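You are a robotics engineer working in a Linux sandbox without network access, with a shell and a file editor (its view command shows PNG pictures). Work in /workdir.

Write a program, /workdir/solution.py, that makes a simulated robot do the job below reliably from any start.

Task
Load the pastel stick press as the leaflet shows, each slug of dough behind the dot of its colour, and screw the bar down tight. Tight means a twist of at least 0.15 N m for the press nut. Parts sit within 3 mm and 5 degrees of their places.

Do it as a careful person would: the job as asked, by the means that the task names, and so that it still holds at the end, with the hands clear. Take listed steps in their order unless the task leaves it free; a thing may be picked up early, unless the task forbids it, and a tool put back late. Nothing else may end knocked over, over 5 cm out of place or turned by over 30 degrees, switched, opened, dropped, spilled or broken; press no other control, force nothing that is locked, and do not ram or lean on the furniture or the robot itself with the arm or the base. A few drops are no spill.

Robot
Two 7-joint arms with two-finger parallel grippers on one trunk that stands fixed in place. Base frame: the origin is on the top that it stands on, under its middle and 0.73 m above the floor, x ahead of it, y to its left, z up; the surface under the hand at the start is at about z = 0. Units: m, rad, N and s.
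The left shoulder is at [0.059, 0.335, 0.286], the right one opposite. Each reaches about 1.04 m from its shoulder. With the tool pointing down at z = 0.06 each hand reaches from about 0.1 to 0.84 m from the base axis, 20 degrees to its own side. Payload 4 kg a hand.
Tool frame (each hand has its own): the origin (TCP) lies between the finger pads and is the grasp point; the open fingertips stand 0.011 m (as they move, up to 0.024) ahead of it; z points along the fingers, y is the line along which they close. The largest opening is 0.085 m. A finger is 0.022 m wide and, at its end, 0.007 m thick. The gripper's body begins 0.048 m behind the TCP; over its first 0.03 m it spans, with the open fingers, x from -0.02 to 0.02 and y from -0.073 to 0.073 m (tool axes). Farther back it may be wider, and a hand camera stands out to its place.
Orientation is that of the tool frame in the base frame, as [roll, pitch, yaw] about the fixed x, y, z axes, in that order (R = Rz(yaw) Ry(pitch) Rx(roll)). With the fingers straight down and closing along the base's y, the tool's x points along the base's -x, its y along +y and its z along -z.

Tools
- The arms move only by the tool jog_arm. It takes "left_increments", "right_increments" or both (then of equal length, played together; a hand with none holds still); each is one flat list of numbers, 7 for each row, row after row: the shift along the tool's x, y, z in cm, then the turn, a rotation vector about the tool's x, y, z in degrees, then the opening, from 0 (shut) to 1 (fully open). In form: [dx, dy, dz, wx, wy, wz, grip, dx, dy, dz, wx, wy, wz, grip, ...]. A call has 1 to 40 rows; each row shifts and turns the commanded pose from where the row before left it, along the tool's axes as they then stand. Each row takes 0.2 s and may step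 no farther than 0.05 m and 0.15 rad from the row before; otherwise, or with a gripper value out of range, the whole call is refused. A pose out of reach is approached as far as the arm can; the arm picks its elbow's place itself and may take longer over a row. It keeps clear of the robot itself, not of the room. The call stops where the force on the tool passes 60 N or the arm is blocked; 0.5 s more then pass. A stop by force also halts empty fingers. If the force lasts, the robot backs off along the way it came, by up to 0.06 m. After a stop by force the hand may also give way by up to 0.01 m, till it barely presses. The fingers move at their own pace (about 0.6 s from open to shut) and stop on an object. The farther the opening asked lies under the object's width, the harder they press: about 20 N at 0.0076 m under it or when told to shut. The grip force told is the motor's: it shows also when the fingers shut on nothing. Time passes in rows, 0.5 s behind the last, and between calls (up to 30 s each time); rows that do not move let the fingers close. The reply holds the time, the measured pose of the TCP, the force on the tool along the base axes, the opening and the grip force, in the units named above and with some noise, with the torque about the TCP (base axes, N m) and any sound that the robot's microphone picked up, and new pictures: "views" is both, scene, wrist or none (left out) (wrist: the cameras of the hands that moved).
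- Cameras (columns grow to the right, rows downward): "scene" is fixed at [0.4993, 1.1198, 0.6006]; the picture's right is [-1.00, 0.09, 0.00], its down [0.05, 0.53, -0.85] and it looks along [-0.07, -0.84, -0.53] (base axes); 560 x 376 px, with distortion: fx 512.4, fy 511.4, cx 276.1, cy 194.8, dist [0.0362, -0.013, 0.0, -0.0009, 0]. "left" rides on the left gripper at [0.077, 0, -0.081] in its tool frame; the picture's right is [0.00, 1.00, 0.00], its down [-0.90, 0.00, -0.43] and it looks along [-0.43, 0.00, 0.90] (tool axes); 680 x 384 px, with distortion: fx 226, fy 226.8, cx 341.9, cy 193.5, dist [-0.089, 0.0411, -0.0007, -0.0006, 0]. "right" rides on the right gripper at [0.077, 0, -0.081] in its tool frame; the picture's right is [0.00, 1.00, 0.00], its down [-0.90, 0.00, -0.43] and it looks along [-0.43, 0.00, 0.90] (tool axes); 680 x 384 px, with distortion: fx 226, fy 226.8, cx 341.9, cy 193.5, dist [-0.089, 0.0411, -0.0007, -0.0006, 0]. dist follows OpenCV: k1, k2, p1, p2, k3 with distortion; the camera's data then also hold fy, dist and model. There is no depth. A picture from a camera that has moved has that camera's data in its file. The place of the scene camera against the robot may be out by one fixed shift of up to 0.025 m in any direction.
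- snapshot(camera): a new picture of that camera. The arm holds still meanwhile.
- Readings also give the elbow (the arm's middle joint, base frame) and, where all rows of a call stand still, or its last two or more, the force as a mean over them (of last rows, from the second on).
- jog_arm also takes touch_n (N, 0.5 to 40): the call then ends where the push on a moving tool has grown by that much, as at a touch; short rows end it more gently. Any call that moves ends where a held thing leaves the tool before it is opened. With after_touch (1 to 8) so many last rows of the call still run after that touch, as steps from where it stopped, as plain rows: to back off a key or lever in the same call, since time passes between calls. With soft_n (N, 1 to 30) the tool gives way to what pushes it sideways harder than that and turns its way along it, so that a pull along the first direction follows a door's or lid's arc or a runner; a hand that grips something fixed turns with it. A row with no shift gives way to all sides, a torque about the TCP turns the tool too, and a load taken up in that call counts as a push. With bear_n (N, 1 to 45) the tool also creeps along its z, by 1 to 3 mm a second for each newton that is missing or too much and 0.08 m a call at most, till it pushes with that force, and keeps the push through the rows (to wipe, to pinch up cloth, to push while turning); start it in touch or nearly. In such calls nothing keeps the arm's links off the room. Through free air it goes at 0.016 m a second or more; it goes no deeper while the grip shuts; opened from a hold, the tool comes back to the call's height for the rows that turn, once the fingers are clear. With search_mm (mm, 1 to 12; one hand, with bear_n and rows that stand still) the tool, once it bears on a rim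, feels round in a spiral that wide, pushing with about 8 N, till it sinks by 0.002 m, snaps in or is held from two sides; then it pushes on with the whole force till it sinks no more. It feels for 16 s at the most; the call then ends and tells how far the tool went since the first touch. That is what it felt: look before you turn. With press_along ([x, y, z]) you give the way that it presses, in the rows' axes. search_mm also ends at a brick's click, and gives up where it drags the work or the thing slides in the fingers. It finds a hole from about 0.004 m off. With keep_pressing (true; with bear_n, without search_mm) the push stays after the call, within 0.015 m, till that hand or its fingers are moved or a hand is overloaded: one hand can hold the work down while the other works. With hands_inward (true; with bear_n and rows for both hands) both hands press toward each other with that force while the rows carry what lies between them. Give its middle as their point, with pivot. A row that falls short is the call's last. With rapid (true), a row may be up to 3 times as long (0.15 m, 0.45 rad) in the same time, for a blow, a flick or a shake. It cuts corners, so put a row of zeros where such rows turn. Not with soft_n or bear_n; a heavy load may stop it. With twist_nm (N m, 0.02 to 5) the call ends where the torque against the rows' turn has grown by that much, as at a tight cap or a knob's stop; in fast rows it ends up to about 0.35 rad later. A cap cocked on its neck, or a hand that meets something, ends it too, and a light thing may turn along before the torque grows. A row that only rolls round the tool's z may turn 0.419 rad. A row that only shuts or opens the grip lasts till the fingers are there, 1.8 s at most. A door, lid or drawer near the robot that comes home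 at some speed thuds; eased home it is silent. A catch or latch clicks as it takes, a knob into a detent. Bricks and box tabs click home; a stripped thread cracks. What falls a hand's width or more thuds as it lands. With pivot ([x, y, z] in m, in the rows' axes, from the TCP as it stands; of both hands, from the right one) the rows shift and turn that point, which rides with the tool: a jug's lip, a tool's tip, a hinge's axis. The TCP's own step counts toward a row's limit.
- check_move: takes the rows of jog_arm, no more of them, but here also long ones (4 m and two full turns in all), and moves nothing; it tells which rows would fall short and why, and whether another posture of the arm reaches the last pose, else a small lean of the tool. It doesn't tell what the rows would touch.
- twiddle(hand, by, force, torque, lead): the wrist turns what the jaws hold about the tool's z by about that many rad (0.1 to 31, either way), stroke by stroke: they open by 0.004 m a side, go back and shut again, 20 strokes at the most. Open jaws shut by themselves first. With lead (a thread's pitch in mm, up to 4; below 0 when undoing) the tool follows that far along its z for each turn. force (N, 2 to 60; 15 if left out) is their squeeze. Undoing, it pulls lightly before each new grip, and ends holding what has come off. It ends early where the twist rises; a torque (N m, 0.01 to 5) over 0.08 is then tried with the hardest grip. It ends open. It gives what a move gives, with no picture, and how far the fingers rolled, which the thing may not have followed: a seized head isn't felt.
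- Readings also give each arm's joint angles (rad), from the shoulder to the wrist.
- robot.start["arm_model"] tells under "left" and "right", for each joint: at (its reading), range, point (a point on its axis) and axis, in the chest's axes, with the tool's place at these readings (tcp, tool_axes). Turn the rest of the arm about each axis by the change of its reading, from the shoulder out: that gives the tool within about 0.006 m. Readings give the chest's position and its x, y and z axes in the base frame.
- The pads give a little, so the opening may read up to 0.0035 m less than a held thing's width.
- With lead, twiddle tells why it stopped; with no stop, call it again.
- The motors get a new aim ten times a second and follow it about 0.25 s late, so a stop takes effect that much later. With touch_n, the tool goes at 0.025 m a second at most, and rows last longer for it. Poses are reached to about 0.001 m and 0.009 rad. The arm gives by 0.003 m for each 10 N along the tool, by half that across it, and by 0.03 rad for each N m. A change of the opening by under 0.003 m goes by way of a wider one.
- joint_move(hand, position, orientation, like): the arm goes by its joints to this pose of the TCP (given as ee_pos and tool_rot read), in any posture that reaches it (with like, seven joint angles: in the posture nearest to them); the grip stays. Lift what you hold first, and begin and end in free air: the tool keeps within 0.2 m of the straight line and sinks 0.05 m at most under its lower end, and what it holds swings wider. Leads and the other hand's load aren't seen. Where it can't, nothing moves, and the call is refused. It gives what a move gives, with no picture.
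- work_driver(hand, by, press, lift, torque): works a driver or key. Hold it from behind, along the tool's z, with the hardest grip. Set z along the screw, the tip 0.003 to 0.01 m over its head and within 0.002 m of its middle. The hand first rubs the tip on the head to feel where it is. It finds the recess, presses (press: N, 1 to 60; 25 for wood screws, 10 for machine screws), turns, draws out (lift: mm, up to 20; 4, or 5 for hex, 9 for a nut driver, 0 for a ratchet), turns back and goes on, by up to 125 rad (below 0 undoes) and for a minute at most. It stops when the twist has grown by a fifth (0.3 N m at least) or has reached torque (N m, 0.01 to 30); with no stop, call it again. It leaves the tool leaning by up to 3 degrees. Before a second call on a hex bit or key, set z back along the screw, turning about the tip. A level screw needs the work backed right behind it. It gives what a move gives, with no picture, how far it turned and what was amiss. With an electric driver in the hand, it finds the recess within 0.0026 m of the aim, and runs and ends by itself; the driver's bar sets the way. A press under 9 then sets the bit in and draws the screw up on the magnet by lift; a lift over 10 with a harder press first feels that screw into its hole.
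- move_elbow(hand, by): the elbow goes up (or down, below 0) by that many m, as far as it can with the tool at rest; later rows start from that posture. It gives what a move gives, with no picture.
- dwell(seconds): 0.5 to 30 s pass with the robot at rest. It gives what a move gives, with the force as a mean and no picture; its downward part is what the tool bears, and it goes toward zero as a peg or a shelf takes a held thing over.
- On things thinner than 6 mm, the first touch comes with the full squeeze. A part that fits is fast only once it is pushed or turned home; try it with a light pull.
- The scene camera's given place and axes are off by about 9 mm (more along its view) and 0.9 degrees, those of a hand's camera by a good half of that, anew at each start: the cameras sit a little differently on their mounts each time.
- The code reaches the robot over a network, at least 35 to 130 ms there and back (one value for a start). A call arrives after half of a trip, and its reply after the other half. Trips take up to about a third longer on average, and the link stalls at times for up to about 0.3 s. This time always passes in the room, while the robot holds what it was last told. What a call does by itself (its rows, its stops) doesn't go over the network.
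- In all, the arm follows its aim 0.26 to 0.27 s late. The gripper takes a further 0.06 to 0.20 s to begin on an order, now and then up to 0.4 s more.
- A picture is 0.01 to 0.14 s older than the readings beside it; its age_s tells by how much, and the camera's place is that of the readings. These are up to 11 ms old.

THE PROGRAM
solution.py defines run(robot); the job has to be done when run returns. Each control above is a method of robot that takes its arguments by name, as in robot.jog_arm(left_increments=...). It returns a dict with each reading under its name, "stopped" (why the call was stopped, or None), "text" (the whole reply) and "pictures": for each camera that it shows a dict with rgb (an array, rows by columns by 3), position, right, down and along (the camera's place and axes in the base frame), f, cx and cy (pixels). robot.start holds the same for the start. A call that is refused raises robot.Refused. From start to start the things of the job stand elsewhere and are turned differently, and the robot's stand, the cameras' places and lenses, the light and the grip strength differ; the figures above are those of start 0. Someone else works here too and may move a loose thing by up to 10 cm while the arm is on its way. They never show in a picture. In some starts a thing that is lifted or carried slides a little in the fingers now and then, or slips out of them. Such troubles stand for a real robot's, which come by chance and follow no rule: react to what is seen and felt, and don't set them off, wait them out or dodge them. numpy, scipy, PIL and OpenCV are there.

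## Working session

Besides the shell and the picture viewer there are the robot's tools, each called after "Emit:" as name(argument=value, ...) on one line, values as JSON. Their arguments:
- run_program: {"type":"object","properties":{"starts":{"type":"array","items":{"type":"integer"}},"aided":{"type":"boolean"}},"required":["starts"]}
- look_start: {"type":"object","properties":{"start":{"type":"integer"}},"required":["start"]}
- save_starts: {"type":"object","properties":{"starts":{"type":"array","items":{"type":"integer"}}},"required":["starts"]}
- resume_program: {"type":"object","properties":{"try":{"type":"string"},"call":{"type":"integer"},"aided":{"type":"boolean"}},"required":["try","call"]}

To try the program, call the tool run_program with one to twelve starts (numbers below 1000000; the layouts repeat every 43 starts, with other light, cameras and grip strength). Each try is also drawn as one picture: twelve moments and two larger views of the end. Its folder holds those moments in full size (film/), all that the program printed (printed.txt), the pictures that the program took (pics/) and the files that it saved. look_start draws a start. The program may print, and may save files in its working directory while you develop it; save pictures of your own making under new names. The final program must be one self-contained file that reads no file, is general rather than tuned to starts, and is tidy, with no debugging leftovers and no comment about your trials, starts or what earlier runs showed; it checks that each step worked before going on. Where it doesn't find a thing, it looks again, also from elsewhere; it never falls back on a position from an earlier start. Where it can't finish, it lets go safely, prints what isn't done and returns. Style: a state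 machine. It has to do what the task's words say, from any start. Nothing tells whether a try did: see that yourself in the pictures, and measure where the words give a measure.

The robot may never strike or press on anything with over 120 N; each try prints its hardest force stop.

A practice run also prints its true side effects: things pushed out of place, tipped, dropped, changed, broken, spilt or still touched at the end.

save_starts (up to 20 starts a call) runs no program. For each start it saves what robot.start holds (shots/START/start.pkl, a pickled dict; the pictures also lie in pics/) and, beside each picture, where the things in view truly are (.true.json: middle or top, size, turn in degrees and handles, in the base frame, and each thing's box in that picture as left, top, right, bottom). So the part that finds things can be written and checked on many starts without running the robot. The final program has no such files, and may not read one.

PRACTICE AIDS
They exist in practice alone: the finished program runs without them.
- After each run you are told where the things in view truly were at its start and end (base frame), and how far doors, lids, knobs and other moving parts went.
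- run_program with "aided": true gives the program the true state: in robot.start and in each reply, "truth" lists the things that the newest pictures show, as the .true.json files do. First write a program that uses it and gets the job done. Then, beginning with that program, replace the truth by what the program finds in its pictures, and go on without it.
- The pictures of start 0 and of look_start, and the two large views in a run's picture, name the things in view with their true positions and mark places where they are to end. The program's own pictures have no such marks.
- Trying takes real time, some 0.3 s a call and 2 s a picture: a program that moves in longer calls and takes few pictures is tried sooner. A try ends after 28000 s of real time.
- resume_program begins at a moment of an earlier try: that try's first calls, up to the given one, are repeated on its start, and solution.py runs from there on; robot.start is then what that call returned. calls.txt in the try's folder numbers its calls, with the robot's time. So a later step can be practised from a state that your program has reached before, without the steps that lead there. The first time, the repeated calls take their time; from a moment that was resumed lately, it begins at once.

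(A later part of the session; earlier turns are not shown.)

Emit:
run_program(starts=[129,131,136,139,148,150,164,170])

```text
start 129: the program ran to its end; ended at 1391 s after 492 calls; force stops 0; side effects: none; picture: runs/036_start129/film.png
truly, at the start (base frame, m): press base middle [0.422, 0.372, 0.067], turned -136.0 degrees; mould tube middle [0.685, 0.513, 0.034], turned -135.0 degrees; pastel dough slug middle [0.619, 0.556, 0.024], turned -136.0 degrees; rammer middle [0.338, 0.074, 0.022], turned -54.0 degrees; mould tube middle [0.404, 0.488, 0.03], turned 78.0 degrees; pastel dough slug middle [0.531, 0.535, 0.024], turned -136.0 degrees; rammer middle [0.275, 0.24, 0.022], turned 114.0 degrees; mould tube middle [0.409, 0.621, 0.03], turned -60.0 degrees; pastel dough slug middle [0.568, 0.571, 0.024], turned -136.0 degrees; rammer middle [0.219, 0.26, 0.022], turned -26.0 degrees; mould tube middle [0.697, 0.375, 0.03], turned -26.0 degrees; pastel dough slug middle [0.606, 0.607, 0.024], turned -136.0 degrees; rammer middle [0.232, 0.086, 0.022], turned 25.0 degrees; mould tube middle [0.767, 0.438, 0.03], turned 122.0 degrees; pastel dough slug middle [0.582, 0.52, 0.024], turned -136.0 degrees; rammer middle [0.343, 0.446, 0.022], turned -26.0 degrees
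truly, at the end (base frame, m): press base middle [0.422, 0.372, 0.067], turned -136.0 degrees; mould tube middle [0.395, 0.346, 0.046], turned -135.0 degrees; pastel dough slug middle [0.477, 0.424, 0.042], turned -139.0 degrees; rammer middle [0.423, 0.372, 0.084], turned -56.0 degrees; pastel dough slug middle [0.45, 0.398, 0.042], turned -139.0 degrees; rammer middle [0.394, 0.345, 0.084], turned 158.0 degrees; mould tube middle [0.477, 0.424, 0.046], turned -166.0 degrees; pastel dough slug middle [0.423, 0.372, 0.042], turned -150.0 degrees; rammer middle [0.367, 0.319, 0.084], turned 33.0 degrees; mould tube middle [0.45, 0.398, 0.046], turned -25.0 degrees; pastel dough slug middle [0.395, 0.345, 0.042], turned -139.0 degrees; rammer middle [0.45, 0.398, 0.084], turned 23.0 degrees; mould tube middle [0.367, 0.319, 0.046], turned 19.0 degrees; pastel dough slug middle [0.366, 0.319, 0.042], turned -139.0 degrees; rammer middle [0.477, 0.424, 0.084], turned -28.0 degrees; yoke plate middle [0.423, 0.372, 0.051], turned -136.0 degrees
The press is loaded and both nuts are tight.

start 131: the program ran to its end; ended at 1496 s after 526 calls; force stops 0; side effects: none; picture: runs/036_start131/film.png
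truly, at the start (base frame, m): press base middle [0.672, -0.406, 0.067], turned -125.0 degrees; mould tube middle [0.732, -0.512, 0.03], turned -172.0 degrees; pastel dough slug middle [0.721, -0.674, 0.024], turned 136.0 degrees; rammer middle [0.39, -0.568, 0.022], turned 97.0 degrees; mould tube middle [0.513, -0.716, 0.03], turned 149.0 degrees; pastel dough slug middle [0.696, -0.587, 0.024], turned 136.0 degrees; rammer middle [0.493, -0.398, 0.022], turned 116.0 degrees; mould tube middle [0.798, -0.457, 0.03], turned 126.0 degrees; pastel dough slug middle [0.734, -0.623, 0.024], turned 136.0 degrees; rammer middle [0.591, -0.292, 0.022], turned -129.0 degrees; mould tube middle [0.55, -0.691, 0.03], turned 46.0 degrees; pastel dough slug middle [0.772, -0.659, 0.024], turned 136.0 degrees; rammer middle [0.457, -0.193, 0.022], turned 28.0 degrees; mould tube middle [0.556, -0.779, 0.03], turned -118.0 degrees; pastel dough slug middle [0.683, -0.638, 0.024], turned 136.0 degrees; rammer middle [0.318, -0.162, 0.022], turned 180.0 degrees
truly, at the end (base frame, m): press base middle [0.672, -0.406, 0.067], turned -125.0 degrees; mould tube middle [0.651, -0.437, 0.046], turned -178.0 degrees; pastel dough slug middle [0.716, -0.344, 0.042], turned -173.0 degrees; rammer middle [0.672, -0.405, 0.084], turned 92.0 degrees; mould tube middle [0.694, -0.375, 0.046], turned 144.0 degrees; pastel dough slug middle [0.693, -0.374, 0.042], turned 123.0 degrees; rammer middle [0.694, -0.374, 0.084], turned 111.0 degrees; pastel dough slug middle [0.673, -0.406, 0.042], turned 178.0 degrees; rammer middle [0.715, -0.344, 0.084], turned -135.0 degrees; mould tube middle [0.716, -0.344, 0.046], turned 74.0 degrees; pastel dough slug middle [0.65, -0.437, 0.042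], turned 28.0 degrees; rammer middle [0.65, -0.437, 0.084], turned 9.0 degrees; mould tube middle [0.672, -0.405, 0.046], turned -123.0 degrees; pastel dough slug middle [0.629, -0.469, 0.042], turned 131.0 degrees; rammer middle [0.629, -0.468, 0.084], turned 160.0 degrees; yoke plate middle [0.672, -0.406, 0.051], turned -125.0 degrees
pick: the fingers did not get the nut
The press is loaded and both nuts are tight.

start 136: the program ran to its end; ended at 1721 s after 562 calls; force stops 0; side effects: none; picture: runs/036_start136/film.png
truly, at the start (base frame, m): press base middle [0.491, 0.519, 0.067], turned -136.0 degrees; mould tube middle [0.556, 0.729, 0.03], turned -18.0 degrees; pastel dough slug middle [0.687, 0.677, 0.024], turned -145.0 degrees; rammer middle [0.514, 0.211, 0.022], turned -30.0 degrees; mould tube middle [0.575, 0.789, 0.03], turned -80.0 degrees; pastel dough slug middle [0.597, 0.67, 0.024], turned -145.0 degrees; rammer middle [0.217, 0.286, 0.022], turned -79.0 degrees; mould tube middle [0.453, 0.718, 0.03], turned -47.0 degrees; pastel dough slug middle [0.64, 0.7, 0.024], turned -145.0 degrees; rammer middle [0.296, 0.575, 0.022], turned -33.0 degrees; mould tube middle [0.808, 0.556, 0.03], turned 86.0 degrees; pastel dough slug middle [0.682, 0.729, 0.024], turned -145.0 degrees; rammer middle [0.27, 0.238, 0.022], turned 167.0 degrees; mould tube middle [0.365, 0.606, 0.03], turned -65.0 degrees; pastel dough slug middle [0.644, 0.647, 0.024], turned -145.0 degrees; rammer middle [0.391, 0.166, 0.022], turned -95.0 degrees
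truly, at the end (base frame, m): press base middle [0.491, 0.52, 0.067], turned -136.0 degrees; mould tube middle [0.518, 0.546, 0.046], turned -21.0 degrees; pastel dough slug middle [0.546, 0.572, 0.042], turned -124.0 degrees; rammer middle [0.491, 0.519, 0.084], turned -31.0 degrees; mould tube middle [0.464, 0.493, 0.046], turned -81.0 degrees; pastel dough slug middle [0.518, 0.546, 0.042], turned -161.0 degrees; rammer middle [0.435, 0.466, 0.084], turned -35.0 degrees; mould tube middle [0.545, 0.572, 0.046], turned -164.0 degrees; pastel dough slug middle [0.491, 0.519, 0.042], turned -159.0 degrees; rammer middle [0.545, 0.572, 0.084], turned -34.0 degrees; mould tube middle [0.436, 0.467, 0.046], turned -33.0 degrees; pastel dough slug middle [0.464, 0.493, 0.042], turned -134.0 degrees; rammer middle [0.464, 0.493, 0.084], turned -164.0 degrees; mould tube middle [0.491, 0.519, 0.046], turned -67.0 degrees; pastel dough slug middle [0.437, 0.467, 0.042], turned -159.0 degrees; rammer middle [0.518, 0.546, 0.084], turned 117.0 degrees
insert: the guide plate has left the fingers
pick: the guide plate has left the fingers
The press is loaded and both nuts are tight.

start 139: the program ran to its end; ended at 1375 s after 476 calls; force stops 0; side effects: none; picture: runs/036_start139/film.png
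truly, at the start (base frame, m): press base middle [0.483, -0.398, 0.067], turned 135.0 degrees; mould tube middle [0.556, -0.743, 0.03], turned 108.0 degrees; pastel dough slug middle [0.662, -0.589, 0.024], turned 134.0 degrees; rammer middle [0.533, -0.293, 0.022], turned -162.0 degrees; mould tube middle [0.463, -0.65, 0.03], turned -39.0 degrees; pastel dough slug middle [0.641, -0.5, 0.024], turned 134.0 degrees; rammer middle [0.59, -0.353, 0.022], turned -99.0 degrees; mould tube middle [0.528, -0.698, 0.03], turned 113.0 degrees; pastel dough slug middle [0.677, -0.538, 0.024], turned 134.0 degrees; rammer middle [0.379, -0.055, 0.022], turned 159.0 degrees; mould tube middle [0.682, -0.33, 0.03], turned 169.0 degrees; pastel dough slug middle [0.713, -0.575, 0.024], turned 134.0 degrees; rammer middle [0.466, -0.252, 0.022], turned -172.0 degrees; mould tube middle [0.432, -0.622, 0.03], turned -125.0 degrees; pastel dough slug middle [0.626, -0.551, 0.024], turned 134.0 degrees; rammer middle [0.157, -0.304, 0.022], turned 71.0 degrees
truly, at the end (base frame, m): press base middle [0.483, -0.398, 0.067], turned 135.0 degrees; mould tube middle [0.429, -0.344, 0.046], turned 110.0 degrees; pastel dough slug middle [0.537, -0.452, 0.042], turned 135.0 degrees; rammer middle [0.509, -0.425, 0.084], turned -162.0 degrees; mould tube middle [0.456, -0.371, 0.046], turned -39.0 degrees; pastel dough slug middle [0.51, -0.426, 0.042], turned 138.0 degrees; rammer middle [0.536, -0.452, 0.084], turned -99.0 degrees; mould tube middle [0.483, -0.398, 0.046], turned 113.0 degrees; pastel dough slug middle [0.483, -0.397, 0.042], turned 133.0 degrees; rammer middle [0.483, -0.398, 0.084], turned 159.0 degrees; mould tube middle [0.537, -0.452, 0.046], turned -102.0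 degrees; pastel dough slug middle [0.456, -0.371, 0.042], turned 133.0 degrees; rammer middle [0.456, -0.372, 0.084], turned -157.0 degrees; mould tube middle [0.51, -0.425, 0.046], turned -123.0 degrees; pastel dough slug middle [0.429, -0.344, 0.042], turned 132.0 degrees; rammer middle [0.429, -0.344, 0.084], turned 11.0 degrees
The press is loaded and both nuts are tight.

start 148: the program ran to its end; ended at 1677 s after 577 calls; force stops 0; side effects: none; picture: runs/036_start148/film.png
truly, at the start (base frame, m): press base middle [0.463, 0.477, 0.067], turned -135.0 degrees; mould tube middle [0.402, 0.651, 0.03], turned 3.0 degrees; pastel dough slug middle [0.576, 0.731, 0.024], turned -132.0 degrees; rammer middle [0.269, 0.515, 0.022], turned -104.0 degrees; mould tube middle [0.424, 0.563, 0.03], turned 123.0 degrees; pastel dough slug middle [0.49, 0.703, 0.024], turned -132.0 degrees; rammer middle [0.434, 0.206, 0.022], turned -89.0 degrees; mould tube middle [0.776, 0.498, 0.03], turned 126.0 degrees; pastel dough slug middle [0.524, 0.742, 0.024], turned -132.0 degrees; rammer middle [0.281, 0.426, 0.022], turned 83.0 degrees; mould tube middle [0.366, 0.552, 0.03], turned -64.0 degrees; pastel dough slug middle [0.559, 0.781, 0.024], turned -132.0 degrees; rammer middle [0.224, 0.324, 0.022], turned -151.0 degrees; mould tube middle [0.397, 0.517, 0.03], turned 34.0 degrees; pastel dough slug middle [0.541, 0.692, 0.024], turned -132.0 degrees; rammer middle [0.303, 0.474, 0.022], turned -53.0 degrees
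truly, at the end (base frame, m): press base middle [0.463, 0.477, 0.067], turned -135.0 degrees; mould tube middle [0.517, 0.531, 0.046], turned -115.0 degrees; pastel dough slug middle [0.516, 0.531, 0.042], turned -126.0 degrees; rammer middle [0.463, 0.477, 0.084], turned -104.0 degrees; mould tube middle [0.49, 0.504, 0.046], turned 122.0 degrees; pastel dough slug middle [0.49, 0.504, 0.042], turned -127.0 degrees; rammer middle [0.517, 0.531, 0.084], turned -89.0 degrees; mould tube middle [0.409, 0.423, 0.046], turned 22.0 degrees; pastel dough slug middle [0.464, 0.477, 0.042], turned -125.0 degrees; rammer middle [0.436, 0.45, 0.084], turned 85.0 degrees; mould tube middle [0.463, 0.477, 0.046], turned -111.0 degrees; pastel dough slug middle [0.436, 0.45, 0.042], turned -125.0 degrees; rammer middle [0.409, 0.423, 0.084], turned -107.0 degrees; mould tube middle [0.436, 0.45, 0.046], turned 34.0 degrees; pastel dough slug middle [0.41, 0.424, 0.042], turned -124.0 degrees; rammer middle [0.49, 0.504, 0.084], turned -89.0 degrees
insert: the guide plate has left the fingers
insert: the nut has left the fingers
locate: the nut needs another approach
The press is loaded and both nuts are tight.

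start 150: the program ran to its end; ended at 1469 s after 495 calls; force stops 0; side effects: none; picture: runs/036_start150/film.png
truly, at the start (base frame, m): press base middle [0.428, 0.442, 0.067], turned -135.0 degrees; mould tube middle [0.722, 0.602, 0.03], turned 153.0 degrees; pastel dough slug middle [0.624, 0.595, 0.024], turned -136.0 degrees; rammer middle [0.39, 0.162, 0.022], turned 94.0 degrees; mould tube middle [0.699, 0.532, 0.034], turned -135.0 degrees; pastel dough slug middle [0.536, 0.573, 0.024], turned -136.0 degrees; rammer middle [0.148, 0.167, 0.022], turned 85.0 degrees; mould tube middle [0.752, 0.419, 0.03], turned -132.0 degrees; pastel dough slug middle [0.574, 0.609, 0.024], turned -136.0 degrees; rammer middle [0.165, 0.252, 0.022], turned -134.0 degrees; mould tube middle [0.684, 0.438, 0.03], turned 107.0 degrees; pastel dough slug middle [0.611, 0.646, 0.024], turned -136.0 degrees; rammer middle [0.249, 0.332, 0.022], turned -95.0 degrees; mould tube middle [0.491, 0.784, 0.03], turned 14.0 degrees; pastel dough slug middle [0.587, 0.558, 0.024], turned -136.0 degrees; rammer middle [0.366, 0.599, 0.022], turned -172.0 degrees
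truly, at the end (base frame, m): press base middle [0.428, 0.442, 0.067], turned -135.0 degrees; pastel dough slug middle [0.482, 0.495, 0.042], turned -138.0 degrees; rammer middle [0.454, 0.469, 0.084], turned 94.0 degrees; mould tube middle [0.455, 0.469, 0.046], turned -136.0 degrees; pastel dough slug middle [0.455, 0.469, 0.042], turned -107.0 degrees; rammer middle [0.4, 0.415, 0.084], turned 175.0 degrees; mould tube middle [0.401, 0.415, 0.046], turned -128.0 degrees; rammer middle [0.374, 0.388, 0.084], turned -89.0 degrees; mould tube middle [0.428, 0.441, 0.046], turned 109.0 degrees; pastel dough slug middle [0.401, 0.415, 0.042], turned -138.0 degrees; rammer middle [0.428, 0.442, 0.084], turned -95.0 degrees; mould tube middle [0.481, 0.495, 0.046], turned -120.0 degrees; rammer middle [0.482, 0.496, 0.084], turned -172.0 degrees; yoke plate middle [0.428, 0.442, 0.051], turned -135.0 degrees; pressure bar middle [0.428, 0.442, 0.113], turned -135.0 degrees; press nut middle [0.507, 0.521, 0.127], turned -81.0 degrees
The press is loaded and both nuts are tight.

start 164: the program ran to its end; ended at 1709 s after 584 calls; force stops 0; side effects: none; picture: runs/036_start164/film.png
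truly, at the start (base frame, m): press base middle [0.363, 0.459, 0.067], turned 118.0 degrees; mould tube middle [0.443, 0.619, 0.03], turned 39.0 degrees; pastel dough slug middle [0.648, 0.554, 0.024], turned -136.0 degrees; rammer middle [0.324, 0.329, 0.022], turned -66.0 degrees; mould tube middle [0.747, 0.395, 0.03], turned -171.0 degrees; pastel dough slug middle [0.56, 0.533, 0.024], turned -136.0 degrees; rammer middle [0.189, 0.385, 0.022], turned -48.0 degrees; mould tube middle [0.797, 0.481, 0.03], turned 175.0 degrees; pastel dough slug middle [0.598, 0.569, 0.024], turned -136.0 degrees; rammer middle [0.27, 0.206, 0.022], turned -31.0 degrees; mould tube middle [0.55, 0.643, 0.03], turned 167.0 degrees; pastel dough slug middle [0.635, 0.605, 0.024], turned -136.0 degrees; rammer middle [0.191, 0.186, 0.022], turned 131.0 degrees; mould tube middle [0.499, 0.629, 0.03], turned 47.0 degrees; pastel dough slug middle [0.611, 0.518, 0.024], turned -136.0 degrees; rammer middle [0.232, 0.35, 0.022], turned -78.0 degrees
truly, at the end (base frame, m): press base middle [0.363, 0.459, 0.067], turned 118.0 degrees; mould tube middle [0.399, 0.392, 0.046], turned -7.0 degrees; pastel dough slug middle [0.398, 0.392, 0.042], turned -137.0 degrees; rammer middle [0.399, 0.393, 0.084], turned -68.0 degrees; mould tube middle [0.363, 0.459, 0.046], turned -116.0 degrees; pastel dough slug middle [0.382, 0.425, 0.042], turned -136.0 degrees; rammer middle [0.327, 0.526, 0.084], turned -85.0 degrees; mould tube middle [0.345, 0.492, 0.046], turned -67.0 degrees; pastel dough slug middle [0.363, 0.458, 0.042], turned -133.0 degrees; rammer middle [0.381, 0.425, 0.084], turned -47.0 degrees; mould tube middle [0.328, 0.526, 0.046], turned 96.0 degrees; pastel dough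 slug middle [0.346, 0.493, 0.042], turned -133.0 degrees; rammer middle [0.364, 0.459, 0.084], turned 113.0 degrees; mould tube middle [0.381, 0.425, 0.046], turned 13.0 degrees; pastel dough slug middle [0.329, 0.526, 0.042], turned -138.0 degrees; rammer middle [0.346, 0.493, 0.084], turned 55.0 degrees
insert: the tube has left the fingers
insert: the rammer has left the fingers
The press is loaded and both nuts are tight.

start 170: the program ran to its end; ended at 1479 s after 507 calls; force stops 0; side effects: none; picture: runs/036_start170/film.png
truly, at the start (base frame, m): press base middle [0.319, 0.425, 0.067], turned -47.0 degrees; mould tube middle [0.429, 0.582, 0.03], turned 122.0 degrees; pastel dough slug middle [0.644, 0.583, 0.024], turned -142.0 degrees; rammer middle [0.387, 0.08, 0.022], turned 69.0 degrees; mould tube middle [0.766, 0.47, 0.03], turned 104.0 degrees; pastel dough slug middle [0.555, 0.571, 0.024], turned -142.0 degrees; rammer middle [0.249, 0.362, 0.022], turned -6.0 degrees; mould tube middle [0.486, 0.559, 0.03], turned -72.0 degrees; pastel dough slug middle [0.596, 0.603, 0.024], turned -142.0 degrees; rammer middle [0.292, 0.291, 0.022], turned 73.0 degrees; mould tube middle [0.714, 0.413, 0.03], turned 30.0 degrees; pastel dough slug middle [0.637, 0.635, 0.024], turned -142.0 degrees; rammer middle [0.485, 0.051, 0.022], turned 42.0 degrees; mould tube middle [0.569, 0.655, 0.03], turned -163.0 degrees; pastel dough slug middle [0.603, 0.551, 0.024], turned -142.0 degrees; rammer middle [0.238, 0.039, 0.022], turned 3.0 degrees
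truly, at the end (base frame, m): press base middle [0.319, 0.425, 0.067], turned -47.0 degrees; mould tube middle [0.267, 0.48, 0.046], turned 91.0 degrees; rammer middle [0.319, 0.424, 0.084], turned 67.0 degrees; mould tube middle [0.371, 0.369, 0.046], turned 88.0 degrees; rammer middle [0.37, 0.369, 0.084], turned -38.0 degrees; mould tube middle [0.293, 0.452, 0.046], turned -72.0 degrees; pastel dough slug middle [0.319, 0.425, 0.042], turned -153.0 degrees; rammer middle [0.345, 0.396, 0.084], turned 57.0 degrees; mould tube middle [0.345, 0.397, 0.046], turned 27.0 degrees; rammer middle [0.293, 0.452, 0.084], turned 40.0 degrees; mould tube middle [0.319, 0.424, 0.046], turned -163.0 degrees; rammer middle [0.267, 0.479, 0.084], turned 149.0 degrees; yoke plate middle [0.319, 0.425, 0.051], turned -47.0 degrees; pressure bar middle [0.319, 0.424, 0.112], turned -47.0 degrees; press nut middle [0.242, 0.506, 0.126], turned 126.0 degrees; press nut middle [0.396, 0.343, 0.127], turned -10.0 degrees
The press is loaded and both nuts are tight.
```

```bash
cd /workdir; ls runs/036_start129/film | tail -5; cat > dev/ends.py <<'E'
# montage of the last two wrist pictures of each try of a run
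import sys,glob,cv2,numpy as np
rows=[]
for d in sorted(glob.glob(f'/workdir/runs/{sys.argv[1]}_start*')):
    f=sorted(p for p in glob.glob(d+'/pics/*.png') if 'scene' not in p)
    ims=[cv2.imread(p) for p in f[-2:]]
    def red(im): return ((im[...,2].astype(int)-im[...,1]>50)&(im[...,1].astype(int)-im[...,0]<30))
    im=max(ims,key=lambda im:red(im).sum());cv2.putText(im,d.split('_')[-1],(5,20),0,.7,(255,0,255),2);rows.append(im)
if len(rows)%2: rows.append(rows[0]*0)
cv2.imwrite('/workdir/tmp/a.png',np.vstack([np.hstack(rows[i:i+2]) for i in range(0,len(rows),2)]))
E
python3 dev/ends.py 036
```

```text
07_669s.png
08_878s.png
09_1032s.png
10_1205s.png
11_1391s.png
```

View /workdir/tmp/a.png

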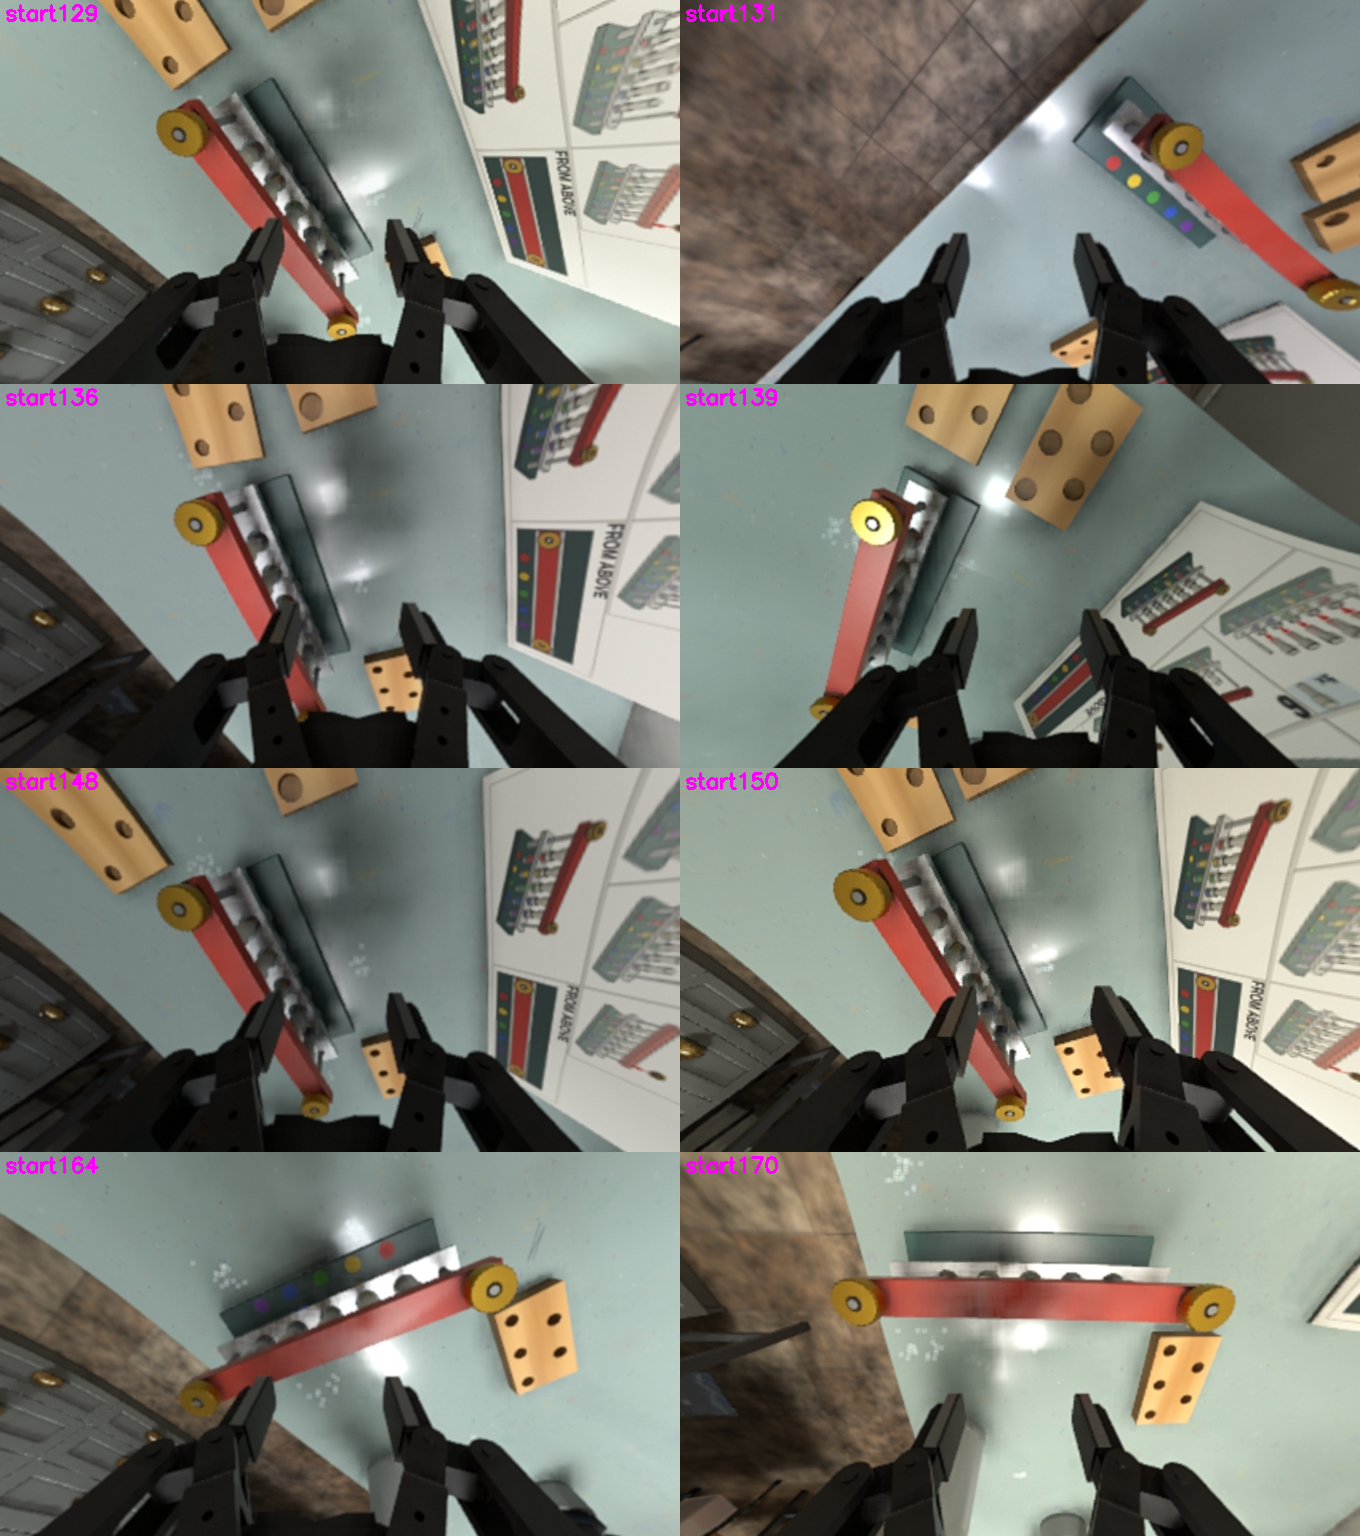

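Emit:
run_program(starts=[130,133,140,144,153,158,165,171])

```text
start 130: the program ran to its end; ended at 1392 s after 485 calls; force stops 0; side effects: none; picture: runs/037_start130/film.png
truly, at the start (base frame, m): press base middle [0.315, 0.406, 0.067], turned -48.0 degrees; mould tube middle [0.681, 0.356, 0.03], turned 138.0 degrees; pastel dough slug middle [0.583, 0.486, 0.024], turned -139.0 degrees; rammer middle [0.239, 0.19, 0.022], turned -133.0 degrees; mould tube middle [0.719, 0.383, 0.03], turned -69.0 degrees; pastel dough slug middle [0.493, 0.47, 0.024], turned -139.0 degrees; rammer middle [0.395, 0.097, 0.022], turned -162.0 degrees; mould tube middle [0.437, 0.66, 0.03], turned 152.0 degrees; pastel dough slug middle [0.533, 0.504, 0.024], turned -139.0 degrees; rammer middle [0.175, 0.168, 0.022], turned 45.0 degrees; mould tube middle [0.633, 0.292, 0.03], turned 153.0 degrees; pastel dough slug middle [0.572, 0.538, 0.024], turned -139.0 degrees; rammer middle [0.34, 0.239, 0.022], turned 87.0 degrees; mould tube middle [0.452, 0.412, 0.03], turned 116.0 degrees; pastel dough slug middle [0.543, 0.452, 0.024], turned -139.0 degrees; rammer middle [0.187, 0.389, 0.022], turned 14.0 degrees
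truly, at the end (base frame, m): press base middle [0.315, 0.405, 0.067], turned -48.0 degrees; mould tube middle [0.34, 0.378, 0.046], turned -164.0 degrees; pastel dough slug middle [0.264, 0.462, 0.042], turned -147.0 degrees; rammer middle [0.315, 0.405, 0.084], turned -136.0 degrees; mould tube middle [0.366, 0.349, 0.046], turned -71.0 degrees; pastel dough slug middle [0.29, 0.434, 0.042], turned -147.0 degrees; rammer middle [0.29, 0.434, 0.084], turned -165.0 degrees; mould tube middle [0.264, 0.462, 0.046], turned 136.0 degrees; pastel dough slug middle [0.315, 0.406, 0.042], turned -146.0 degrees; rammer middle [0.34, 0.378, 0.084], turned 42.0 degrees; mould tube middle [0.315, 0.406, 0.046], turned 165.0 degrees; pastel dough slug middle [0.341, 0.377, 0.042], turned -147.0 degrees; rammer middle [0.264, 0.462, 0.084], turned 85.0 degrees; mould tube middle [0.29, 0.434, 0.046], turned 113.0 degrees; pastel dough slug middle [0.366, 0.35, 0.042], turned -147.0 degrees; rammer middle [0.366, 0.349, 0.084], turned -3.0 degrees
The press is loaded and both nuts are tight.

start 133: the program ran to its end; ended at 1553 s after 520 calls; force stops 0; side effects: none; picture: runs/037_start133/film.png
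truly, at the start (base frame, m): press base middle [0.392, 0.468, 0.067], turned -135.0 degrees; mould tube middle [0.391, 0.592, 0.03], turned -145.0 degrees; pastel dough slug middle [0.583, 0.651, 0.024], turned -143.0 degrees; rammer middle [0.259, 0.477, 0.022], turned 150.0 degrees; mould tube middle [0.694, 0.525, 0.03], turned 21.0 degrees; pastel dough slug middle [0.493, 0.64, 0.024], turned -143.0 degrees; rammer middle [0.163, 0.137, 0.022], turned -18.0 degrees; mould tube middle [0.728, 0.557, 0.03], turned 87.0 degrees; pastel dough slug middle [0.534, 0.671, 0.024], turned -143.0 degrees; rammer middle [0.384, 0.184, 0.022], turned 132.0 degrees; mould tube middle [0.411, 0.714, 0.03], turned -77.0 degrees; pastel dough slug middle [0.575, 0.703, 0.024], turned -143.0 degrees; rammer middle [0.33, 0.186, 0.022], turned 40.0 degrees; mould tube middle [0.277, 0.596, 0.03], turned -78.0 degrees; pastel dough slug middle [0.541, 0.619, 0.024], turned -143.0 degrees; rammer middle [0.321, 0.099, 0.022], turned -160.0 degrees
truly, at the end (base frame, m): press base middle [0.392, 0.468, 0.067], turned -135.0 degrees; mould tube middle [0.392, 0.468, 0.046], turned -145.0 degrees; pastel dough slug middle [0.445, 0.522, 0.042], turned -156.0 degrees; rammer middle [0.366, 0.441, 0.084], turned 150.0 degrees; mould tube middle [0.419, 0.495, 0.046], turned 22.0 degrees; pastel dough slug middle [0.419, 0.495, 0.042], turned -155.0 degrees; rammer middle [0.339, 0.414, 0.084], turned 73.0 degrees; mould tube middle [0.339, 0.414, 0.046], turned -4.0 degrees; pastel dough slug middle [0.392, 0.468, 0.042], turned -155.0 degrees; rammer middle [0.446, 0.522, 0.084], turned 132.0 degrees; mould tube middle [0.366, 0.441, 0.046], turned -77.0 degrees; pastel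 dough slug middle [0.365, 0.441, 0.042], turned -153.0 degrees; rammer middle [0.419, 0.495, 0.084], turned 40.0 degrees; mould tube middle [0.446, 0.522, 0.046], turned 159.0 degrees; pastel dough slug middle [0.339, 0.415, 0.042], turned -154.0 degrees; rammer middle [0.393, 0.468, 0.084], turned -159.0 degrees
pick: the fingers did not get the bar
The press is loaded and both nuts are tight.

start 140: the program ran to its end; ended at 1400 s after 499 calls; force stops 0; side effects: none; picture: runs/037_start140/film.png
truly, at the start (base frame, m): press base middle [0.298, 0.453, 0.067], turned -50.0 degrees; mould tube middle [0.63, 0.344, 0.03], turned 51.0 degrees; pastel dough slug middle [0.603, 0.606, 0.024], turned -129.0 degrees; rammer middle [0.384, 0.532, 0.022], turned -98.0 degrees; mould tube middle [0.793, 0.462, 0.03], turned 115.0 degrees; pastel dough slug middle [0.519, 0.574, 0.024], turned -129.0 degrees; rammer middle [0.25, 0.3, 0.022], turned -52.0 degrees; mould tube middle [0.406, 0.717, 0.03], turned -141.0 degrees; pastel dough slug middle [0.551, 0.615, 0.024], turned -129.0 degrees; rammer middle [0.491, 0.193, 0.022], turned -146.0 degrees; mould tube middle [0.754, 0.487, 0.03], turned -104.0 degrees; pastel dough slug middle [0.584, 0.655, 0.024], turned -129.0 degrees; rammer middle [0.215, 0.324, 0.022], turned -21.0 degrees; mould tube middle [0.478, 0.629, 0.03], turned 44.0 degrees; pastel dough slug middle [0.571, 0.566, 0.024], turned -129.0 degrees; rammer middle [0.158, 0.456, 0.022], turned -91.0 degrees
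truly, at the end (base frame, m): press base middle [0.298, 0.453, 0.067], turned -50.0 degrees; mould tube middle [0.298, 0.453, 0.046], turned 48.0 degrees; pastel dough slug middle [0.249, 0.51, 0.042], turned -125.0 degrees; rammer middle [0.249, 0.511, 0.084], turned -103.0 degrees; mould tube middle [0.346, 0.395, 0.046], turned 65.0 degrees; pastel dough slug middle [0.273, 0.482, 0.042], turned -126.0 degrees; rammer middle [0.322, 0.424, 0.084], turned -72.0 degrees; mould tube middle [0.249, 0.511, 0.046], turned -174.0 degrees; pastel dough slug middle [0.298, 0.452, 0.042], turned -127.0 degrees; rammer middle [0.273, 0.482, 0.084], turned -135.0 degrees; mould tube middle [0.322, 0.424, 0.046], turned 78.0 degrees; pastel dough slug middle [0.323, 0.423, 0.042], turned -130.0 degrees; rammer middle [0.346, 0.395, 0.084], turned -71.0 degrees; mould tube middle [0.273, 0.482, 0.046], turned 38.0 degrees; pastel dough slug middle [0.346, 0.396, 0.042], turned -123.0 degrees; rammer middle [0.298, 0.453, 0.084], turned 143.0 degrees
The press is loaded and both nuts are tight.

start 144: the program ran to its end; ended at 1422 s after 503 calls; force stops 0; side effects: none; picture: runs/037_start144/film.png
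truly, at the start (base frame, m): press base middle [0.539, -0.464, 0.067], turned 137.0 degrees; mould tube middle [0.873, -0.489, 0.03], turned -47.0 degrees; pastel dough slug middle [0.722, -0.659, 0.024], turned 133.0 degrees; rammer middle [0.224, -0.246, 0.022], turned -66.0 degrees; mould tube middle [0.493, -0.733, 0.03], turned -5.0 degrees; pastel dough slug middle [0.703, -0.571, 0.024], turned 133.0 degrees; rammer middle [0.289, -0.196, 0.022], turned -5.0 degrees; mould tube middle [0.553, -0.741, 0.03], turned 135.0 degrees; pastel dough slug middle [0.739, -0.609, 0.024], turned 133.0 degrees; rammer middle [0.594, -0.253, 0.022], turned -24.0 degrees; mould tube middle [0.607, -0.814, 0.03], turned 166.0 degrees; pastel dough slug middle [0.774, -0.647, 0.024], turned 133.0 degrees; rammer middle [0.547, -0.164, 0.022], turned 162.0 degrees; mould tube middle [0.645, -0.381, 0.03], turned 97.0 degrees; pastel dough slug middle [0.687, -0.621, 0.024], turned 133.0 degrees; rammer middle [0.683, -0.332, 0.022], turned -79.0 degrees
truly, at the end (base frame, m): press base middle [0.539, -0.464, 0.067], turned 137.0 degrees; mould tube middle [0.484, -0.412, 0.046], turned 92.0 degrees; pastel dough slug middle [0.595, -0.516, 0.042], turned 127.0 degrees; rammer middle [0.484, -0.412, 0.084], turned -125.0 degrees; mould tube middle [0.595, -0.516, 0.046], turned 106.0 degrees; pastel dough slug middle [0.567, -0.49, 0.042], turned 131.0 degrees; rammer middle [0.512, -0.438, 0.084], turned -3.0 degrees; mould tube middle [0.539, -0.464, 0.046], turned 138.0 degrees; pastel dough slug middle [0.539, -0.463, 0.042], turned 128.0 degrees; rammer middle [0.568, -0.491, 0.084], turned -22.0 degrees; mould tube middle [0.512, -0.438, 0.046], turned -163.0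 degrees; pastel dough slug middle [0.512, -0.438, 0.042], turned 157.0 degrees; rammer middle [0.54, -0.464, 0.084], turned 164.0 degrees; mould tube middle [0.567, -0.491, 0.046], turned 104.0 degrees; pastel dough slug middle [0.484, -0.411, 0.042], turned 104.0 degrees; rammer middle [0.594, -0.515, 0.084], turned -90.0 degrees
The press is loaded and both nuts are tight.

start 153: the program ran to its end; ended at 1479 s after 511 calls; force stops 0; side effects: none; picture: runs/037_start153/film.png
truly, at the start (base frame, m): press base middle [0.278, 0.442, 0.067], turned -128.0 degrees; mould tube middle [0.765, 0.56, 0.03], turned -92.0 degrees; pastel dough slug middle [0.661, 0.581, 0.024], turned -142.0 degrees; rammer middle [0.495, 0.35, 0.022], turned 59.0 degrees; mould tube middle [0.534, 0.684, 0.03], turned 26.0 degrees; pastel dough slug middle [0.571, 0.569, 0.024], turned -142.0 degrees; rammer middle [0.424, 0.461, 0.022], turned -51.0 degrees; mould tube middle [0.788, 0.489, 0.03], turned -92.0 degrees; pastel dough slug middle [0.612, 0.601, 0.024], turned -142.0 degrees; rammer middle [0.465, 0.409, 0.022], turned 38.0 degrees; mould tube middle [0.692, 0.361, 0.03], turned 150.0 degrees; pastel dough slug middle [0.653, 0.633, 0.024], turned -142.0 degrees; rammer middle [0.412, 0.012, 0.022], turned 10.0 degrees; mould tube middle [0.427, 0.389, 0.03], turned 49.0 degrees; pastel dough slug middle [0.619, 0.549, 0.024], turned -142.0 degrees; rammer middle [0.463, 0.104, 0.022], turned 111.0 degrees
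truly, at the end (base frame, m): press base middle [0.278, 0.442, 0.067], turned -128.0 degrees; pastel dough slug middle [0.324, 0.503, 0.042], turned -156.0 degrees; rammer middle [0.278, 0.443, 0.084], turned 67.0 degrees; mould tube middle [0.324, 0.503, 0.046], turned -87.0 degrees; pastel dough slug middle [0.3, 0.472, 0.042], turned -140.0 degrees; rammer middle [0.324, 0.503, 0.084], turned -44.0 degrees; rammer middle [0.3, 0.472, 0.084], turned 45.0 degrees; rammer middle [0.232, 0.382, 0.084], turned 2.0 degrees; mould tube middle [0.301, 0.472, 0.046], turned 57.0 degrees; rammer middle [0.255, 0.412, 0.084], turned 119.0 degrees; yoke plate middle [0.278, 0.442, 0.051], turned 52.0 degrees; pressure bar middle [0.278, 0.442, 0.113], turned -128.0 degrees; press nut middle [0.209, 0.354, 0.127], turned 125.0 degrees; press nut middle [0.346, 0.531, 0.127], turned -179.0 degrees; rammer holder middle [0.361, 0.184, 0.01], turned -135.0 degrees; dough holder middle [0.626, 0.583, 0.006], turned -142.0 degrees
The press is loaded and both nuts are tight.

start 158: the program ran to its end; ended at 1426 s after 492 calls; force stops 0; side effects: none; picture: runs/037_start158/film.png
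truly, at the start (base frame, m): press base middle [0.463, 0.477, 0.067], turned -135.0 degrees; mould tube middle [0.534, 0.722, 0.03], turned 22.0 degrees; pastel dough slug middle [0.663, 0.647, 0.024], turned -129.0 degrees; rammer middle [0.319, 0.089, 0.022], turned -158.0 degrees; mould tube middle [0.805, 0.499, 0.03], turned -58.0 degrees; pastel dough slug middle [0.578, 0.615, 0.024], turned -129.0 degrees; rammer middle [0.449, 0.222, 0.022], turned -68.0 degrees; mould tube middle [0.477, 0.812, 0.03], turned -5.0 degrees; pastel dough slug middle [0.611, 0.655, 0.024], turned -129.0 degrees; rammer middle [0.24, 0.51, 0.022], turned 70.0 degrees; mould tube middle [0.796, 0.549, 0.03], turned 53.0 degrees; pastel dough slug middle [0.643, 0.696, 0.024], turned -129.0 degrees; rammer middle [0.306, 0.37, 0.022], turned 145.0 degrees; mould tube middle [0.466, 0.652, 0.03], turned 21.0 degrees; pastel dough slug middle [0.631, 0.606, 0.024], turned -129.0 degrees; rammer middle [0.453, 0.575, 0.022], turned 21.0 degrees
truly, at the end (base frame, m): press base middle [0.463, 0.477, 0.067], turned -135.0 degrees; mould tube middle [0.464, 0.477, 0.046], turned 22.0 degrees; rammer middle [0.464, 0.477, 0.084], turned -157.0 degrees; rammer middle [0.49, 0.504, 0.084], turned -68.0 degrees; mould tube middle [0.517, 0.531, 0.046], turned -124.0 degrees; rammer middle [0.436, 0.45, 0.084], turned 70.0 degrees; rammer middle [0.41, 0.423, 0.084], turned 146.0 degrees; mould tube middle [0.491, 0.504, 0.046], turned 22.0 degrees; rammer middle [0.517, 0.531, 0.084], turned 22.0 degrees; yoke plate middle [0.463, 0.477, 0.051], turned 45.0 degrees; pressure bar middle [0.464, 0.477, 0.113], turned -135.0 degrees; press nut middle [0.542, 0.556, 0.127], turned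 159.0 degrees; press nut middle [0.384, 0.398, 0.127], turned 178.0 degrees; stick press leaflet middle [0.699, 0.219, 0.133], turned -130.0 degrees; tube holder middle [0.7, 0.566, 0.007], turned -135.0 degrees; dough holder middle [0.629, 0.641, 0.006], turned -129.0 degrees
The press is loaded and both nuts are tight.

start 165: the program ran to its end; ended at 1434 s after 495 calls; force stops 0; side effects: none; picture: runs/037_start165/film.png
truly, at the start (base frame, m): press base middle [0.644, -0.356, 0.067], turned 47.0 degrees; mould tube middle [0.741, -0.375, 0.03], turned -101.0 degrees; pastel dough slug middle [0.65, -0.599, 0.024], turned 138.0 degrees; rammer middle [0.212, -0.363, 0.022], turned -61.0 degrees; mould tube middle [0.529, -0.487, 0.03], turned 66.0 degrees; pastel dough slug middle [0.623, -0.513, 0.024], turned 138.0 degrees; rammer middle [0.131, -0.385, 0.022], turned -6.0 degrees; mould tube middle [0.676, -0.488, 0.03], turned 47.0 degrees; pastel dough slug middle [0.662, -0.548, 0.024], turned 138.0 degrees; rammer middle [0.179, -0.164, 0.022], turned -1.0 degrees; mould tube middle [0.391, -0.311, 0.03], turned -49.0 degrees; pastel dough slug middle [0.7, -0.583, 0.024], turned 138.0 degrees; rammer middle [0.531, -0.208, 0.022], turned -96.0 degrees; mould tube middle [0.512, -0.754, 0.03], turned 7.0 degrees; pastel dough slug middle [0.612, -0.565, 0.024], turned 138.0 degrees; rammer middle [0.261, -0.121, 0.022], turned -5.0 degrees
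truly, at the end (base frame, m): press base middle [0.644, -0.356, 0.067], turned 47.0 degrees; mould tube middle [0.593, -0.412, 0.046], turned -100.0 degrees; pastel dough slug middle [0.593, -0.412, 0.042], turned 145.0 degrees; rammer middle [0.67, -0.328, 0.084], turned 167.0 degrees; mould tube middle [0.696, -0.3, 0.046], turned 24.0 degrees; pastel dough slug middle [0.618, -0.385, 0.042], turned 145.0 degrees; rammer middle [0.696, -0.301, 0.084], turned -154.0 degrees; mould tube middle [0.619, -0.384, 0.046], turned 49.0 degrees; pastel dough slug middle [0.644, -0.357, 0.042], turned 145.0 degrees; rammer middle [0.644, -0.356, 0.084], turned -14.0 degrees; mould tube middle [0.644, -0.356, 0.046], turned -48.0 degrees; pastel dough slug middle [0.67, -0.329, 0.042], turned 145.0 degrees; rammer middle [0.593, -0.413, 0.084], turned -93.0 degrees; mould tube middle [0.67, -0.329, 0.046], turned 9.0 degrees; pastel dough slug middle [0.696, -0.3, 0.042], turned 149.0 degrees; rammer middle [0.619, -0.385, 0.084], turned -3.0 degrees
The press is loaded and both nuts are tight.

start 171: the program ran to its end; ended at 1339 s after 465 calls; force stops 0; side effects: none; picture: runs/037_start171/film.png
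truly, at the start (base frame, m): press base middle [0.48, -0.395, 0.067], turned 137.0 degrees; mould tube middle [0.682, -0.268, 0.03], turned -6.0 degrees; pastel dough slug middle [0.661, -0.596, 0.024], turned 135.0 degrees; rammer middle [0.22, -0.407, 0.022], turned 47.0 degrees; mould tube middle [0.657, -0.399, 0.03], turned 31.0 degrees; pastel dough slug middle [0.639, -0.508, 0.024], turned 135.0 degrees; rammer middle [0.555, -0.336, 0.022], turned 69.0 degrees; mould tube middle [0.527, -0.757, 0.03], turned -40.0 degrees; pastel dough slug middle [0.675, -0.545, 0.024], turned 135.0 degrees; rammer middle [0.519, -0.287, 0.022], turned 47.0 degrees; mould tube middle [0.709, -0.444, 0.03], turned -52.0 degrees; pastel dough slug middle [0.712, -0.582, 0.024], turned 135.0 degrees; rammer middle [0.59, -0.177, 0.022], turned -83.0 degrees; mould tube middle [0.452, -0.647, 0.03], turned 75.0 degrees; pastel dough slug middle [0.624, -0.559, 0.024], turned 135.0 degrees; rammer middle [0.456, -0.21, 0.022], turned -137.0 degrees
truly, at the end (base frame, m): press base middle [0.481, -0.395, 0.067], turned 137.0 degrees; pastel dough slug middle [0.536, -0.447, 0.042], turned 136.0 degrees; rammer middle [0.425, -0.343, 0.084], turned 32.0 degrees; mould tube middle [0.481, -0.396, 0.046], turned 32.0 degrees; pastel dough slug middle [0.509, -0.421, 0.042], turned 136.0 degrees; rammer middle [0.537, -0.447, 0.084], turned 71.0 degrees; mould tube middle [0.536, -0.447, 0.046], turned 69.0 degrees; pastel dough slug middle [0.481, -0.395, 0.042], turned 121.0 degrees; rammer middle [0.508, -0.421, 0.084], turned 64.0 degrees; mould tube middle [0.508, -0.421, 0.046], turned -53.0 degrees; pastel dough slug middle [0.454, -0.37, 0.042], turned 135.0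 degrees; rammer middle [0.481, -0.395, 0.084], turned -82.0 degrees; mould tube middle [0.425, -0.343, 0.046], turned 75.0 degrees; pastel dough slug middle [0.425, -0.343, 0.042], turned 147.0 degrees; rammer middle [0.453, -0.37, 0.084], turned -136.0 degrees; yoke plate middle [0.481, -0.396, 0.051], turned 137.0 degrees
The press is loaded and both nuts are tight.
```

```bash
cd /workdir; md5sum solution.py; python3 dev/ends.py 037; grep -i twiddle runs/037_start130/calls.txt | tail -4; grep -ci "twiddle" runs/037_start130/calls.txt; head -c 600 runs/037_start130/printed.txt; ls runs/037_start130
```

```text
2c73e0763bab4a6632d6aa96a3d148bb  solution.py
457 1279.3 s twiddle
462 1305.5 s twiddle
471 1341.6 s twiddle
480 1378.7 s twiddle
20
The press is loaded and both nuts are tight.
calls.txt
film
film.png
pics
printed.txt
solution.py
```

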